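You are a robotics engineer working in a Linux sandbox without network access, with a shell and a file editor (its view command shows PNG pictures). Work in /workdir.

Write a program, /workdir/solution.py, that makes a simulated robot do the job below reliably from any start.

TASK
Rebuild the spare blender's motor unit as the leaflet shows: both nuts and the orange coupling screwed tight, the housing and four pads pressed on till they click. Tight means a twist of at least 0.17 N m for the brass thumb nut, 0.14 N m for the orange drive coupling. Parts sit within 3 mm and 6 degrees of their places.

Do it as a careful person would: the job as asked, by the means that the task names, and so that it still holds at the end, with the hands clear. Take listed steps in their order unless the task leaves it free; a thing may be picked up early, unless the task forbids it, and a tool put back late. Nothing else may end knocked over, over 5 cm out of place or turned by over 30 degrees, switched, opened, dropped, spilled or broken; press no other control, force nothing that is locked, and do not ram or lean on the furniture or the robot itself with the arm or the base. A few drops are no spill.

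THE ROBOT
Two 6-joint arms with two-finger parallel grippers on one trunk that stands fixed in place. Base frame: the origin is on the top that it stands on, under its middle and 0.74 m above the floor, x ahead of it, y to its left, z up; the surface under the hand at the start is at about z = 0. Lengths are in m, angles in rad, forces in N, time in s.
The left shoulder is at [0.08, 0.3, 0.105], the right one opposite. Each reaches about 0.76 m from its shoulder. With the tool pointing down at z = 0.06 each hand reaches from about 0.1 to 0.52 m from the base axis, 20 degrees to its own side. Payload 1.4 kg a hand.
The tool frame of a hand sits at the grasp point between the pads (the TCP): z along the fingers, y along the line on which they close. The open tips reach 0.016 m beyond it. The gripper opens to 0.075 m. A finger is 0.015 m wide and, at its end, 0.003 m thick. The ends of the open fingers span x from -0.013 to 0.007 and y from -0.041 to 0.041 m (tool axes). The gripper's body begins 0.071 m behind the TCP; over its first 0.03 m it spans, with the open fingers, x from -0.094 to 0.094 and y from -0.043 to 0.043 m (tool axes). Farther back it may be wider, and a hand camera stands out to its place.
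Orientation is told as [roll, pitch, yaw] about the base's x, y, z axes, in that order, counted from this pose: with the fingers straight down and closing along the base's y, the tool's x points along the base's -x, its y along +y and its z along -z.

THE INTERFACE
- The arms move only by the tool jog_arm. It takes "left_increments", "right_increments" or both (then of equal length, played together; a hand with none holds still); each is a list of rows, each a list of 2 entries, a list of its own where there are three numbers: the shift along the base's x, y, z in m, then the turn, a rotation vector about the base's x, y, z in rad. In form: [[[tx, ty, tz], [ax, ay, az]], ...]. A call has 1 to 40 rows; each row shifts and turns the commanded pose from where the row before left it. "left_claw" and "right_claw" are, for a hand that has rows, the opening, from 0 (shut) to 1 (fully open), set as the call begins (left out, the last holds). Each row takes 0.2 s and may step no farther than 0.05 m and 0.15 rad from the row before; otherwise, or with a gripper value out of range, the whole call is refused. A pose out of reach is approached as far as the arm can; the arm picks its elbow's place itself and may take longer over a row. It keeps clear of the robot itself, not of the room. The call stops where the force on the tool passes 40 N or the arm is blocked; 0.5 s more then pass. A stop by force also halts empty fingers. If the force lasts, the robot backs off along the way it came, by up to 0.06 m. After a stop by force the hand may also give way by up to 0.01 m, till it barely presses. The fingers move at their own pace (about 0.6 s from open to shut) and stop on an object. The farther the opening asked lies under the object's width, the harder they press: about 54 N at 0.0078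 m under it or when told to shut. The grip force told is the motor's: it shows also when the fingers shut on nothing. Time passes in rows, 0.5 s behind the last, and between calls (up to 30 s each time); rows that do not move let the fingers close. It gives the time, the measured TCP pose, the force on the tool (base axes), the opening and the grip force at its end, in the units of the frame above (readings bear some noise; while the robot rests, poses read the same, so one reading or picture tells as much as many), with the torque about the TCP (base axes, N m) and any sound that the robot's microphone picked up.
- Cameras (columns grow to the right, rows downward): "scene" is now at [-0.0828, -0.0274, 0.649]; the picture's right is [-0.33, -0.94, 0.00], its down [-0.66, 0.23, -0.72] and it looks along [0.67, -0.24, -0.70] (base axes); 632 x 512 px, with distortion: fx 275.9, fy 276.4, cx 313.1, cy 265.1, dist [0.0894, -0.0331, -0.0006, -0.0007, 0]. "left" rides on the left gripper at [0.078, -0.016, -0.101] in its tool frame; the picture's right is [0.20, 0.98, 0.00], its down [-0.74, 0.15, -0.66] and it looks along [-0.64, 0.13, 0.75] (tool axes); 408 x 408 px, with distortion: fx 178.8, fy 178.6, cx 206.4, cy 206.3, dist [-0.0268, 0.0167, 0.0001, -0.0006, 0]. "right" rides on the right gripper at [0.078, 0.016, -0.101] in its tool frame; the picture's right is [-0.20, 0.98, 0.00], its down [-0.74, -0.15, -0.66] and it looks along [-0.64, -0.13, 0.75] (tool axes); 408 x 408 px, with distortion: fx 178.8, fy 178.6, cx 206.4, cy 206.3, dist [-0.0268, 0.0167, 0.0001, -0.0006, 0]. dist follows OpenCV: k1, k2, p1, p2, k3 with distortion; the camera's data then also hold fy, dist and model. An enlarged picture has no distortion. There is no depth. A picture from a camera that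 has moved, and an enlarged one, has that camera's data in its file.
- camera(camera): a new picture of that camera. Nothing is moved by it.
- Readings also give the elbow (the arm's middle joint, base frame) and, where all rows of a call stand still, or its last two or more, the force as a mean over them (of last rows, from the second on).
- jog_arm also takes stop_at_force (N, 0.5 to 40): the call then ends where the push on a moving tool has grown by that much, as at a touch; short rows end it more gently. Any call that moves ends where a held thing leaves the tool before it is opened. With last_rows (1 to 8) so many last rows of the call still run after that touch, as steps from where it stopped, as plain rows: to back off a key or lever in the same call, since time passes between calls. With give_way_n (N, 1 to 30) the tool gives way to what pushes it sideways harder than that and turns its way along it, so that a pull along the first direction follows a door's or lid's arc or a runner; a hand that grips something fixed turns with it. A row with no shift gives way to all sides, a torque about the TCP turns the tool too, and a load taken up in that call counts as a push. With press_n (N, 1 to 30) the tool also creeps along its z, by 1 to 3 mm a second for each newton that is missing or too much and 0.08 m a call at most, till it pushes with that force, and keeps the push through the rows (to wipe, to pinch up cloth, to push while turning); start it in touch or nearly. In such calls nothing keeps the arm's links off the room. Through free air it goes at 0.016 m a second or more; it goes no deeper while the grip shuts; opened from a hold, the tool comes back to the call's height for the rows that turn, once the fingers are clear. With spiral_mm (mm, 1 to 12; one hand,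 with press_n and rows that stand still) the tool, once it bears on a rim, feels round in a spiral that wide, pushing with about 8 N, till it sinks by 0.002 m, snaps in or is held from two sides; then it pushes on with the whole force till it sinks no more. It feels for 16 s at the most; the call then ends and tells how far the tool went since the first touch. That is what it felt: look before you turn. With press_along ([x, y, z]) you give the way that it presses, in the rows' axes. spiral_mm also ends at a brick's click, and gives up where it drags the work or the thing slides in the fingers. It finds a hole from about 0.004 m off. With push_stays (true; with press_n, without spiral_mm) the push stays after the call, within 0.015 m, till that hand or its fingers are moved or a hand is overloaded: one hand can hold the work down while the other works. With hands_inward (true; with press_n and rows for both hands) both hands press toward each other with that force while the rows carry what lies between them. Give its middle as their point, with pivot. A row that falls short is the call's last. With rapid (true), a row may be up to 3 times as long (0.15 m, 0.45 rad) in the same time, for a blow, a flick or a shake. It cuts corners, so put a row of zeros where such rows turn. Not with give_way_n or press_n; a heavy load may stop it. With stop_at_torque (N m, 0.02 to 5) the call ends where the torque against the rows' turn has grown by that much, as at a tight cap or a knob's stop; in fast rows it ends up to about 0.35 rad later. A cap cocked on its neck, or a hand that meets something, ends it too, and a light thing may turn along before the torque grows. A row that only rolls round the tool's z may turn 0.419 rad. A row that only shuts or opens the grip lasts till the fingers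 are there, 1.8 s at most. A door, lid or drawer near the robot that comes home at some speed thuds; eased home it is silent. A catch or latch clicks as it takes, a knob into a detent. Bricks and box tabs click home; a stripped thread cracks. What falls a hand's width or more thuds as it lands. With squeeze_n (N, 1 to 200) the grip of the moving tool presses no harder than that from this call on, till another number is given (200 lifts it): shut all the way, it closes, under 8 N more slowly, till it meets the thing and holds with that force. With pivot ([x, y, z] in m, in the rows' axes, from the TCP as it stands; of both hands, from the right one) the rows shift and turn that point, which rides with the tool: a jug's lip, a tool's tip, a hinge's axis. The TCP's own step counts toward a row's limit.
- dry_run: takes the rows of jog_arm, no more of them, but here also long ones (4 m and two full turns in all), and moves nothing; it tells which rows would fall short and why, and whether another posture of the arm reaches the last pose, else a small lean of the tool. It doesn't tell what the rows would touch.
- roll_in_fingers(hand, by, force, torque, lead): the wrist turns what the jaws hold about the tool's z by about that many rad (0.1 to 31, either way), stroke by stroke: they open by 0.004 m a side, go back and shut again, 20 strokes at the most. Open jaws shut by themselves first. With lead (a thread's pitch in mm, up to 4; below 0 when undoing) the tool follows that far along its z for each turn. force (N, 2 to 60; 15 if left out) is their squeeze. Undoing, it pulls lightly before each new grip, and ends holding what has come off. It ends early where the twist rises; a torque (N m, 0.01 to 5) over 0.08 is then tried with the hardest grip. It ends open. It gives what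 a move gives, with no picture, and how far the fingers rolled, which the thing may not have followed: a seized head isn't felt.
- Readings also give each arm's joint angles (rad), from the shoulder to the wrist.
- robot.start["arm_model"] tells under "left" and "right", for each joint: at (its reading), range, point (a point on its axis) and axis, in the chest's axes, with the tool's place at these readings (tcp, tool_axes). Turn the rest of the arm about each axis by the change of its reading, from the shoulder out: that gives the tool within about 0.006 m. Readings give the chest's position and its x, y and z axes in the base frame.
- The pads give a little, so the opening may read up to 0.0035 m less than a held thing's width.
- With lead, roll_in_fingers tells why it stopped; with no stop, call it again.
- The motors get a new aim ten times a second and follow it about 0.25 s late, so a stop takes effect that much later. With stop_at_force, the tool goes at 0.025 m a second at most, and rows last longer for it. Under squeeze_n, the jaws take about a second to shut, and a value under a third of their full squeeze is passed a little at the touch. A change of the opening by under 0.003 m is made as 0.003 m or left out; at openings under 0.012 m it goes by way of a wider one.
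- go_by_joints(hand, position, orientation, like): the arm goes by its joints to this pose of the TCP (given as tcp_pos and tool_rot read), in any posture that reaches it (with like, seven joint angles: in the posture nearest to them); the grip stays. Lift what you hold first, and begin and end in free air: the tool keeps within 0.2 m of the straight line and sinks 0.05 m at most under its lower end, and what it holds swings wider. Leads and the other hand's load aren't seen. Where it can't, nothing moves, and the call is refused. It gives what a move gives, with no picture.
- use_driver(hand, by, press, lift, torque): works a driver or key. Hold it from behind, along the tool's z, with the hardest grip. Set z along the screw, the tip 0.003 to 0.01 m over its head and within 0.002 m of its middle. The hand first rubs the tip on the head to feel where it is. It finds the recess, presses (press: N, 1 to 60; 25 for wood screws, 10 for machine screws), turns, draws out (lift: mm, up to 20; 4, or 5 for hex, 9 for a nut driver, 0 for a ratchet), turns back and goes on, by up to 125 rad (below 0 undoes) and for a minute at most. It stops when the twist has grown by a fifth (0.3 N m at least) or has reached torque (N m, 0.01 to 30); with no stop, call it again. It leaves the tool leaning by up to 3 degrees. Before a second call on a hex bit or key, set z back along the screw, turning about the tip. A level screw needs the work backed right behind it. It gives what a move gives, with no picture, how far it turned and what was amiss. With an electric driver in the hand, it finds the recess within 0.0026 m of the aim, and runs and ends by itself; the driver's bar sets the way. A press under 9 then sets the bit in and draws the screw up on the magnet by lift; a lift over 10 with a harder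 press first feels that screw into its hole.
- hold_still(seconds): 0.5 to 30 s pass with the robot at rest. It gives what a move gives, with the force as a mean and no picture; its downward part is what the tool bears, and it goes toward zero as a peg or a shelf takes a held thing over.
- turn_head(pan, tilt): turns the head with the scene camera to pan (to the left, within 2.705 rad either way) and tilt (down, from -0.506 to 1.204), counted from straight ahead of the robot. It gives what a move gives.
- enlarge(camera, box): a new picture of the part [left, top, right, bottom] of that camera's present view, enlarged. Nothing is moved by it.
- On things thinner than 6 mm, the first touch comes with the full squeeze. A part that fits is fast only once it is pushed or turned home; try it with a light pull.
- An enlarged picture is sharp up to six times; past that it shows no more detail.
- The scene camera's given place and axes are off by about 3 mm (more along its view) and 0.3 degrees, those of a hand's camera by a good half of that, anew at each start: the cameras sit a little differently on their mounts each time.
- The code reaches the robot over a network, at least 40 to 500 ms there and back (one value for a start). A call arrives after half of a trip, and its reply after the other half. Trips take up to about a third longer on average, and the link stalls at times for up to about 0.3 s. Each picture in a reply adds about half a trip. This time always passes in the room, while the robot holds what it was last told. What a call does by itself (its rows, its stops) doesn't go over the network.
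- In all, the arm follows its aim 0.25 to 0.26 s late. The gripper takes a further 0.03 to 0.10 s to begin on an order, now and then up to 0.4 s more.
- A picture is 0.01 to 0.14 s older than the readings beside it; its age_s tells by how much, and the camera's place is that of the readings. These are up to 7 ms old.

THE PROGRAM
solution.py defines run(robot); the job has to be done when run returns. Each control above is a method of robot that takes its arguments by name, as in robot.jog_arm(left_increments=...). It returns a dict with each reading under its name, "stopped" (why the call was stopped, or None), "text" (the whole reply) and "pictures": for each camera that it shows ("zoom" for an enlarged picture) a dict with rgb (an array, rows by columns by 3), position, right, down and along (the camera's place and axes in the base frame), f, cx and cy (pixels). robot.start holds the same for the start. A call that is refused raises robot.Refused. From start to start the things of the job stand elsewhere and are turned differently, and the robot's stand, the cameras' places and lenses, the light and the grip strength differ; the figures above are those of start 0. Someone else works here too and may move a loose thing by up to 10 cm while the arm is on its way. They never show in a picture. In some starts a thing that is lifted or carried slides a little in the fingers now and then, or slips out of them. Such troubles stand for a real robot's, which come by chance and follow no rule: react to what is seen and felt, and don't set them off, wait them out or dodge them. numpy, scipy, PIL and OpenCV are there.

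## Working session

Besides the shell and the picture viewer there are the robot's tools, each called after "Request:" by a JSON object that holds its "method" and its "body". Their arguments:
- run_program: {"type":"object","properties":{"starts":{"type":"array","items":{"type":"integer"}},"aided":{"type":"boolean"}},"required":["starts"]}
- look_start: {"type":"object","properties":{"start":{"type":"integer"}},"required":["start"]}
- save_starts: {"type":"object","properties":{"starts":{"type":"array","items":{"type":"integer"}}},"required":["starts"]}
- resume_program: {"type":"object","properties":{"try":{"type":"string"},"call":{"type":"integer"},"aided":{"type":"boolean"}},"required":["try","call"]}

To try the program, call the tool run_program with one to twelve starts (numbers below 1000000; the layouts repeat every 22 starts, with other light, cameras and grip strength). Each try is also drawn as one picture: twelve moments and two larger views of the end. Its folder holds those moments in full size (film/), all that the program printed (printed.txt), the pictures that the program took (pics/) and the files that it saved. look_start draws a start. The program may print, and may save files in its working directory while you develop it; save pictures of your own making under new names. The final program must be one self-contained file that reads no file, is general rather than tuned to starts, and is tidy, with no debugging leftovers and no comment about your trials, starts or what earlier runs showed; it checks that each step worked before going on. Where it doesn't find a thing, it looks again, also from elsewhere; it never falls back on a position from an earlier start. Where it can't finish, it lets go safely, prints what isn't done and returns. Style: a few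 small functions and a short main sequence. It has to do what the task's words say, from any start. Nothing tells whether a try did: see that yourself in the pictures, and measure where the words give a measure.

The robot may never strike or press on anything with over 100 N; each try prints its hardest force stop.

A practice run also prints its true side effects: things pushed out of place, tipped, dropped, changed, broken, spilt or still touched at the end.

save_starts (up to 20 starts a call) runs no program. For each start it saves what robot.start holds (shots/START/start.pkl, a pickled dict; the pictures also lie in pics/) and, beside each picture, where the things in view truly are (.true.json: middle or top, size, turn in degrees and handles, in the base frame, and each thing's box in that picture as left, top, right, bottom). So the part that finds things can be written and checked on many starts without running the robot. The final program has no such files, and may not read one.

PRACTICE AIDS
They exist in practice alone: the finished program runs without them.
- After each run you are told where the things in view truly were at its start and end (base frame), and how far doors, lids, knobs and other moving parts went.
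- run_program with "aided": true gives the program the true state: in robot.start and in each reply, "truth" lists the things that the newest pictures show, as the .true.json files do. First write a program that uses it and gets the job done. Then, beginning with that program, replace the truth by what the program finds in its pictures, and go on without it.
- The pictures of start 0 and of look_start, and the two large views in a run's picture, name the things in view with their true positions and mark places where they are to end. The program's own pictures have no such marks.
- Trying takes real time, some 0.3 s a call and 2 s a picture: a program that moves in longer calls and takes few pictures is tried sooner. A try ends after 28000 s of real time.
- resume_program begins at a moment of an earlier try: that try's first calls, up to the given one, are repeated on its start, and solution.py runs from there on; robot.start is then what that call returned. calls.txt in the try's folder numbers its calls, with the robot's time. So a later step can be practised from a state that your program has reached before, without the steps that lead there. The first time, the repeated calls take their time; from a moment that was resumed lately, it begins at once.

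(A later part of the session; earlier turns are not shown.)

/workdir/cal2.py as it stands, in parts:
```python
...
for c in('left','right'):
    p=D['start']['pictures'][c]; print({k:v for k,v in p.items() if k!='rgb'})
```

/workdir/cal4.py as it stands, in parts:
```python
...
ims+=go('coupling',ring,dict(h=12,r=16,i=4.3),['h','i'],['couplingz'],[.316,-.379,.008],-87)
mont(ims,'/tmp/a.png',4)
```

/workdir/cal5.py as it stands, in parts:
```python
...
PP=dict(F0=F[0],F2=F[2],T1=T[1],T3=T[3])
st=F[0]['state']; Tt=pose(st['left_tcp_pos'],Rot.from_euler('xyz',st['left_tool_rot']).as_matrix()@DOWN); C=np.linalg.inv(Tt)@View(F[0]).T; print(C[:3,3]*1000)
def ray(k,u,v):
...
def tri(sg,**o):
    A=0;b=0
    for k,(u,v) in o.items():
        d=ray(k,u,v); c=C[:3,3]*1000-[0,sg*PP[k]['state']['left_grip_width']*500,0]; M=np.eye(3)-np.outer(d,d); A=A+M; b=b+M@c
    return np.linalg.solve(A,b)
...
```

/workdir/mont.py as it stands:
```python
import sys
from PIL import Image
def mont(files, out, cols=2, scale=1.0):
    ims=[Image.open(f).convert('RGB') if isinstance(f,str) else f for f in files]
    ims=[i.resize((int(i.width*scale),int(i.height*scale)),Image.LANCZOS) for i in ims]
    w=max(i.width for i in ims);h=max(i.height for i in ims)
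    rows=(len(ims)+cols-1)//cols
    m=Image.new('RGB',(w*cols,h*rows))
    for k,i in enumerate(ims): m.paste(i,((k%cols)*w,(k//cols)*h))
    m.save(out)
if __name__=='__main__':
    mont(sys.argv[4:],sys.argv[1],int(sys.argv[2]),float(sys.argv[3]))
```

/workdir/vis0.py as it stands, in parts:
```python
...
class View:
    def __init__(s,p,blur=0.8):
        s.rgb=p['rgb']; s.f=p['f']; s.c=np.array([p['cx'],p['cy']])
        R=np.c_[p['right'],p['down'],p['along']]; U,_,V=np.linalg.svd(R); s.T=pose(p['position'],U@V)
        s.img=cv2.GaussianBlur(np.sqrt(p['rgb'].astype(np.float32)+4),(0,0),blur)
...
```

```bash
mkdir -p /workdir/src; cd /workdir; cat > src/a_geometry.py <<'EOF'
import cv2
import numpy as np
from scipy.spatial import ConvexHull
from scipy.spatial.transform import Rotation

cv2.setNumThreads(1)
MM = 0.001
DOWN = np.diag([-1.0, 1.0, -1.0])


class Trouble(Exception):
    """A step did not work."""


# ---------------------------------------------------------------- poses

def turn(vector):
    return cv2.Rodrigues(np.array(vector, float))[0]


def turn_of(R):
    return Rotation.from_matrix(R).as_rotvec()


def pose(position=(0, 0, 0), R=np.eye(3)):
    T = np.eye(4)
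    T[:3, :3], T[:3, 3] = R, position
    return T


def standing(x, y, z, yaw=0.0):
    return pose((x, y, z), turn((0, 0, yaw)))


def pointing(position, yaw, tilt=0.0):
    """A tool pose: heading yaw, the fingers tilted forward from straight down."""
    return pose(position, turn((0, 0, yaw)) @ turn((0, -tilt, 0)) @ DOWN)


def raised(T, dz):
    return pose((0, 0, dz)) @ T


def yaw_of(T):
    return np.arctan2(T[1, 0] - T[0, 1], T[0, 0] + T[1, 1])


def upright(T, z=None):
    return standing(T[0, 3], T[1, 3], T[2, 3] if z is None else z, yaw_of(T))


def wrap(angle, period=2 * np.pi):
    return (angle + period / 2) % period - period / 2


def gap(A, B):
    """The shift and the turn, in base axes, that lead from pose A to pose B."""
    return np.r_[B[:3, 3] - A[:3, 3], turn_of(B[:3, :3] @ A[:3, :3].T)]


def moved(T, step):
    return pose(T[:3, 3] + step[:3], turn(step[3:]) @ T[:3, :3])


def apply(T, points):
    return points @ T[:3, :3].T + T[:3, 3]


inv, norm = np.linalg.inv, np.linalg.norm


# ---------------------------------------------------------------- shapes (given in mm, kept in m)

def rim(x, y, z, hx, hy, r, spacing):
    """Points and tangents round a level rounded rectangle."""
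    points, tangents = [], []
    n = max(4, int(np.ceil(r * np.pi / 2 / spacing))) if r else 0
    for k, signs in enumerate([(1, 1), (-1, 1), (-1, -1), (1, -1)]):
        straight = 2 * ((hy if k % 2 else hx) - r)
        m = round(straight / spacing)
        a = np.r_[k + (np.arange(n) + 0.5) / max(n, 1), np.full(m, k + 1)] * np.pi / 2
        run = np.r_[np.zeros(n), (np.arange(m) + 0.5) / max(m, 1) * straight]
        t = np.c_[-np.sin(a), np.cos(a), 0 * a]
        corner = (x + signs[0] * (hx - r), y + signs[1] * (hy - r), z)
        points.append(corner + r * np.c_[np.cos(a), np.sin(a), 0 * a] + run[:, None] * t)
        tangents.append(t)
    return np.vstack(points) * MM, np.vstack(tangents)


def segment(a, b, spacing):
    a, b = np.array(a, float), np.array(b, float)
    n = max(2, int(norm(b - a) / spacing))
    return (a + np.outer((np.arange(n) + 0.5) / n, b - a)) * MM, np.tile((b - a) / norm(b - a), (n, 1))


def hull(points):
    """The bounding planes of a convex body."""
    return np.unique(np.round(ConvexHull(points).equations, 6), axis=0)


class Solid:
    """An upright cylinder or rounded box, wider by flare at its foot; with no height, a level outline.

    shows names the edges that a picture shows clearly: t(op rim), b(ottom rim), s(ides).
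    """

    def __init__(self, x, y, z0, z1, r, half=None, flare=0.0, shows="ts"):
        hx, hy = half or (r, r)
        self.size, self.shows = (x, y, z0, z1, r, hx, hy, flare), shows
        self.spacing = float(np.clip((hx + hy) / 16, 0.9, 3))
        ends = {"t": (z1, 0), "b": (z0, flare)}
        self.rims = [rim(x, y, z, hx + g, hy + g, r and r + g, self.spacing)
                     for key, (z, g) in ends.items() if key in shows]
        self.corners = self.planes = None
        if z1 > z0:
            self.corners = np.vstack([rim(x, y, z, hx + g, hy + g, max(r + g, 0.3), 1e3)[0]
                                      for z, g in ((z0 + 0.15, flare - 0.15), (z1 - 0.15, -0.15))])
            self.planes = hull(self.corners)

    def edges(self, eye):
        """Points and tangents of the rims, and of the sides as seen from eye."""
        x, y, z0, z1, r, hx, hy, flare = self.size
        found = list(self.rims)
        if z1 > z0 and "s" in self.shows:
            for signs in {(a * (hx > r), b * (hy > r)) for a in (1, -1) for b in (1, -1)}:
                centre = np.array([x + signs[0] * (hx - r), y + signs[1] * (hy - r)])
                d = eye[:2] / MM - centre
                spread = np.arccos(np.clip((r + flare * (z1 - eye[2] / MM) / (z1 - z0)) / norm(d), -1, 1))
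                for a in np.arctan2(d[1], d[0]) + np.array([spread, -spread])[:2 if r else 1]:
                    n = np.array([np.cos(a), np.sin(a)])
                    if not r or (0 < spread < np.pi and min(n * signs) >= 0):
                        found.append(segment([*centre + (r + flare) * n, z0], [*centre + r * n, z1],
                                             1.3 * self.spacing))
        return found


class Wire:
    """A line of straight edges that hides nothing."""
    corners = planes = None

    def __init__(self, *points):
        self.lines = [segment(a, b, 0.8) for a, b in zip(points, points[1:])]

    def edges(self, eye):
        return self.lines


def hole(x, y, z, r):
    return Solid(x, y, z, z, r)


def bodies(shape, T):
    """The planes of a shape's solids, with the shape at pose T."""
    return [s.planes @ inv(T) for s in shape if s.planes is not None]


def hidden(points, eye, planes):
    """Which points the convex body hides from eye."""
    a = points @ planes[:, :3].T + planes[:, 3]
    b = planes[:, :3] @ eye + planes[:, 3]
    out = ~((a > 0) & (b > 0)).any(1)
    a = a[out]
    t = a / (a - b + 1e-15)
    out[out] = np.where(a > 0, t, 0).max(1, initial=0) < np.where(b > 0, t, 1).min(1, initial=1)
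    return out


def clearance(points, obstacles):
    """Roughly the least distance from the points to the convex obstacles; below 0 inside one."""
    return min(((points @ p[:, :3].T + p[:, 3]).max(1).min() for p in obstacles), default=1.0)
EOF
cat > src/b_vision.py <<'EOF'
from a_geometry import *  # dev


# ---------------------------------------------------------------- pictures

def camera_pose(picture):
    axes = np.c_[picture["right"], picture["down"], picture["along"]]
    return pose(picture["position"], Rotation.from_matrix(axes).as_matrix())


class View:
    """An undistorted picture, its camera's pose, and the bodies that are known to block it."""

    def __init__(self, picture, T, blockers=()):
        self.rgb, self.f, self.centre = picture["rgb"], picture["f"], np.array([picture["cx"], picture["cy"]])
        self.T, self.blockers = T, list(blockers)
        self.tones = cv2.GaussianBlur(np.sqrt(self.rgb.astype(np.float32) + 4), (0, 0), 0.8)

    def pixels(self, points):
        X = apply(inv(self.T), points)
        return self.centre + self.f * X[..., :2] / np.maximum(X[..., 2:], 0.01)

    def inside(self, pixels):
        return ((pixels > 4) & (pixels < np.array(self.rgb.shape[1::-1]) - 5)).all(-1)

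    def sample(self, pixels):
        u = pixels.astype(np.float32)
        return cv2.remap(self.tones, u[..., 0], u[..., 1], cv2.INTER_LINEAR, borderMode=cv2.BORDER_REPLICATE)

    def outline(self, shape, T, others=()):
        """The points and tangents, in the shape's own frame, of its edges that are in sight at pose T."""
        eye = (inv(T) @ self.T)[:3, 3]
        P, D = (np.vstack(c) for c in zip(*[e for s in shape for e in s.edges(eye)]))
        keep = self.inside(self.pixels(apply(T, P)))
        for planes in [b @ T for b in [*self.blockers, *others]] + bodies(shape, np.eye(4)):
            keep[keep] = ~hidden(P[keep], eye, planes)
        return P[keep], D[keep]

    def normals(self, P, D, T):
        U = self.pixels(apply(T, P))
        d = self.pixels(apply(T, P + 1e-5 * D)) - U
        return U, np.c_[-d[:, 1], d[:, 0]] / (norm(d, axis=1)[:, None] + 1e-12)

    def edges_near(self, U, N, reach):
        """For each pixel, the best edge within reach along its normal, and the strength of that edge."""
        k = np.arange(-int(reach) - 3, int(reach) + 4)
        line = U[:, None] + k[:, None] * N[:, None]
        profile = sum(self.sample(line + j * N[:, None, ::-1] * (1, -1)) for j in (-1.5, 0, 1.5)) / 3
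        g = norm(profile[:, 2:] - profile[:, :-2], axis=2) / 2
        mid, k, i = g[:, 1:-1], k[2:-2], np.arange(len(U))
        merit = ((mid >= g[:, :-2]) & (mid > g[:, 2:])) * np.minimum(mid, 0.5 + 0.2 * mid)
        j = (merit * np.exp(-0.5 * (k / (0.6 * reach)) ** 2)).argmax(1)
        a, b, c, found = g[i, j], g[i, j + 1], g[i, j + 2], merit[i, j] > 0
        offset = k[j] + 0.5 * (a - c) / np.minimum(a - 2 * b + c, -1e-6)
        return U + (offset * found)[:, None] * N, b * found

    def edge_maps(self, blur):
        """How clearly an edge runs through each pixel, for eight directions of its normal."""
        smooth = cv2.GaussianBlur(self.tones, (0, 0), blur)
        gx, gy = (cv2.Sobel(smooth, -1, *d, scale=max(blur, 1) / 8) for d in ((1, 0), (0, 1)))
        xx, xy, yy = (np.einsum("ijk,ijk->ij", a, b) for a, b in ((gx, gx), (gx, gy), (gy, gy)))
        across = np.array([np.sqrt(np.abs(xx * c * c + 2 * xy * c * s + yy * s * s))
                           for c, s in zip(np.cos(np.arange(8) * np.pi / 8), np.sin(np.arange(8) * np.pi / 8))])
        return np.clip(across - np.roll(across, 4, axis=0), 0, 0.4).astype(np.float32) / 0.4


def direction_bins(N):
    return np.round(np.arctan2(N[:, 1], N[:, 0]) / np.pi * 8).astype(int) % 8


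def snap(view, shape, T, reach, others=()):
    """Pose T shifted across the view, by up to reach, so that the outline lies best on edges."""
    P, D = view.outline(shape, T, others)
    if len(P) < 12:
        return T
    every = len(P) // 300 + 1
    U, N = view.normals(P[::every], D[::every], T)
    per_pixel = apply(inv(view.T) @ T, P)[:, 2].mean() / view.f
    k = max(1, round(reach / per_pixel / 25))
    n = int(reach / per_pixel / k) + 1
    maps = np.pad(view.edge_maps(0.8 * k), ((0, 0), (n * k, n * k), (n * k, n * k)))
    total = sum(maps[b, v:v + 2 * n * k + 1:k, u:u + 2 * n * k + 1:k]
                for b, (u, v) in zip(direction_bins(N), np.round(U).astype(int)))
    shift = (np.array(np.unravel_index(total.argmax(), total.shape))[::-1] - n) * k * per_pixel
    return pose(view.T[:3, :2] @ shift) @ T


def fit(view, shape, T, doubt, reach=0.0, others=()):
    """The pose near T at which the shape's edges lie on the picture's, and the share of them that do.

    doubt says how far T may be off: (sideways, up, tilt, yaw). reach is the width of a first rough search.
    """
    prior, stiffness = T, np.diag(1 / np.array(doubt)[[0, 0, 1, 2, 2, 3]] ** 2)
    if reach:
        T = snap(view, shape, T, reach, others)
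    for stage, window in enumerate((11, 8, 6, 4.5, 3.2, 2.5, 2.5)):
        if stage % 3 == 0:
            P, D = view.outline(shape, T, others)
            if len(P) < 12:
                return T, 0.0
        U, N = view.normals(P, D, T)
        targets, strength = view.edges_near(U, N, window)
        for width in np.array([0.5, 0.3, 0.2]) * window:
            local = inv(view.T) @ T
            X = apply(local, P)
            miss = ((targets - view.pixels(apply(T, P))) * N).sum(1)
            A = (np.c_[N, -(N * X[:, :2]).sum(1) / X[:, 2]] * view.f / X[:, 2:]) @ local[:3, :3]
            J = np.c_[A, np.cross(P, A)]
            weight = 0.5 * np.clip((strength - 0.08) / 0.25, 0, 1) / (1 + (miss / width) ** 2) ** 2
            drift = gap(np.eye(4), inv(prior) @ T)
            step = np.linalg.solve(J.T @ (J * weight[:, None]) + stiffness,
                                   J.T @ (weight * miss) - stiffness @ drift)
            T = T @ pose(step[:3], turn(step[3:]))
    return T, float(np.mean((abs(miss) < 1) & (strength > 0.15)))
EOF
cat > cal6.py <<'EOF'
import sys,pickle,glob; sys.path.insert(0,'/workdir/src')
from b_vision import *
from PIL import Image
from mont import mont
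from scipy.optimize import minimize
np.set_printoptions(linewidth=200,suppress=True,precision=2)
def read(st,h): return pose(st[h+'_tcp_pos'],Rotation.from_euler('xyz',st[h+'_tool_rot']).as_matrix()@DOWN)
def wires(d,w):
    W=[]
    for s in(1,-1):
        y=lambda v:s*(w/2+v)
        W+=[Wire((d[0],y(d[1]),12),(d[2],y(d[3]),d[4]),(d[5],y(d[6]),-50)),Wire((d[7],y(0),13),(d[8],y(0),-35)),Wire((d[9],y(0),12.5),(d[7]+1,y(0),d[10]))]
    return W
d=np.array([6,1.8,5.5,6.8,-12,6,21.5,-7,-46,6,14.])
Vs=[]
for f in glob.glob('runs/006_start*/data.pkl'):
    D=pickle.load(open(f,'rb'))
    for p in D['pics']:
        if p['tag'] in('finger','tip') and p['state'][p['cam']+'_grip_width']>0.04:
            C=inv(read(p['state'],p['cam']))@camera_pose(p); Vs.append((f,View(p,C),p['state'][p['cam']+'_grip_width']*1000))
def draw(v,shape,T,scale=2):
    im=cv2.resize(np.clip((v.rgb/255.)**0.6*280,0,255).astype(np.uint8),None,fx=scale,fy=scale,interpolation=cv2.INTER_CUBIC)
    for u in (v.pixels(apply(T,v.outline(shape,T)[0]))+0.5)*scale-0.5: cv2.circle(im,(int(round(u[0]*16)),int(round(u[1]*16))),12,(0,255,0),-1,cv2.LINE_AA,4)
    return Image.fromarray(im)
Ts=[np.eye(4)]*len(Vs)
for rnd in range(6):
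    Ts=[fit(v,wires(d,w),np.eye(4),(.003,.003,.002,.002),0.004)[0] for f,v,w in Vs]
    fs=sorted({f for f,v,w in Vs}); H=np.zeros((20,20)); b=np.zeros(20)
    for (f,v,w),T in zip(Vs,Ts):
        pts=lambda d:np.vstack([np.linspace(l[0][0],l[0][-1],25) for W in wires(d,w) for l in W.lines]); P=pts(d); Dn=np.vstack([np.tile(l[1][0],(25,1)) for W in wires(d,w) for l in W.lines])
        U,N=v.normals(P,Dn,T); Q,g=v.edges_near(U,N,5 if rnd<3 else 2.5); k=fs.index(f); U=v.pixels(P); r=((Q-U)*N).sum(1); r0=((Q-v.pixels(apply(T,P)))*N).sum(1)
        J=np.zeros((len(P),20))
        for j in range(11): e=np.zeros(11); e[j]=1e-3; J[:,j]=np.clip(((v.pixels(pts(d+e))-U)*N).sum(1)/1e-3,-20,20)
        for j in range(3): J[:,11+3*k+j]=((v.pixels(P+np.eye(3)[j]*1e-6)-U)*N).sum(1)/1e-3
        wt=(g>0.3)*v.inside(U)/(1+r0**2)**2; H+=J.T@(J*wt[:,None]); b+=J.T@(wt*r)
    x=np.linalg.solve(H+np.diag([1.]*11+[3.]*9),b); d=d+x[:11]; print(d,x[11:])
for (f,v,w) in Vs: T,s=fit(v,wires(d,w),np.eye(4),(.003,.003,.002,.002),0.004); print(f[5:15],round(v.f),round(w),T[:3,3]*1000,round(s,2))
mont([draw(Vs[i][1],wires(d,Vs[i][2]),Ts[i],1.5) for i in(0,1,4,5)],'/tmp/a.png',2)
E={'left':[],'right':[]}
for f in glob.glob('shots/*/start.pkl'):
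    st=pickle.load(open(f,'rb'))
    for h in E:
        p=dict(st['pictures'][h]); K=np.array([[p['f'],0,p['cx']],[0,p['fy'],p['cy']],[0,0,1]]); K2=np.array([[400,0,204],[0,400,150],[0,0,1.]])
        p['rgb']=cv2.undistort(p['rgb'],K,p['dist'],None,K2); p.update(f=400,cx=204,cy=150); C=inv(read(st,h))@camera_pose(p)
        T,s=fit(View(p,C),wires(d,74.9),np.eye(4),(.003,.003,.002,.002),0.004); E[h].append(np.r_[T[:3,3]*1000,s,C[:3,3]*1000])
for h in E: e=np.array(E[h]); print(h,np.median(e,0),e.mean(0),e.std(0))
EOF
python3 cal6.py
```

```text
[  5.45   2.63   5.48   7.26 -13.34   5.67  22.03  -6.89 -44.28   7.83  13.54] [ 1.54 -1.53  2.87 -0.4   2.68  1.95 -0.22 -1.54 -0.1 ]
[  5.48   2.75   5.59   7.36 -13.84   5.63  22.25  -6.96 -43.59   8.74  13.58] [ 1.42 -1.53  2.84 -0.52  2.67  1.94 -0.36 -1.57 -0.  ]
[  5.51   2.8    5.65   7.41 -14.     5.64  22.37  -7.04 -43.35   9.5   13.66] [ 1.35 -1.53  2.79 -0.59  2.67  1.84 -0.42 -1.57 -0.03]
[  5.52   2.81   5.67   7.43 -14.05   5.63  22.44  -7.1  -43.28  10.28  13.71] [ 1.33 -1.53  2.74 -0.61  2.67  1.78 -0.45 -1.57 -0.05]
[  5.54   2.83   5.68   7.44 -14.02   5.63  22.49  -7.17 -43.29  11.    13.79] [ 1.32 -1.53  2.67 -0.62  2.67  1.7  -0.47 -1.57 -0.11]
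[  5.54   2.84   5.69   7.45 -13.96   5.64  22.52  -7.24 -43.33  11.71  13.88] [ 1.31 -1.53  2.6  -0.63  2.67  1.62 -0.48 -1.57 -0.18]
006_start2 267 75 [-0.64  2.68  1.71] 0.88
006_start2 517 75 [-0.72  2.77  1.94] 0.76
006_start2 267 45 [-0.37  2.58  0.91] 0.82
006_start2 517 45 [-0.54  2.68  1.29] 0.71
006_start7 267 75 [-0.54 -1.44 -0.42] 0.87
006_start7 517 75 [-0.65 -1.43  0.08] 0.76
006_start7 267 45 [-0.02 -1.66 -1.19] 0.83
006_start7 517 45 [-0.25 -1.68 -0.53] 0.73
006_start0 267 75 [ 1.41 -1.57  2.59] 0.89
006_start0 517 75 [ 1.31 -1.53  2.83] 0.79
006_start0 267 45 [ 1.46 -1.57  2.27] 0.87
006_start0 517 45 [ 1.25 -1.56  2.69] 0.77
left [   0.8     0.18    0.53    0.65   77.66  -15.9  -101.03] [   0.88   -0.01    0.7     0.66   77.66  -15.87 -101.05] [1.33 1.32 1.36 0.04 0.34 0.3  0.17]
right [   1.05   -0.33    0.29    0.7    77.19   15.84 -101.05] [   0.98   -0.29    0.36    0.71   77.29   15.92 -101.06] [1.28 1.15 1.57 0.05 0.49 0.53 0.17]
```

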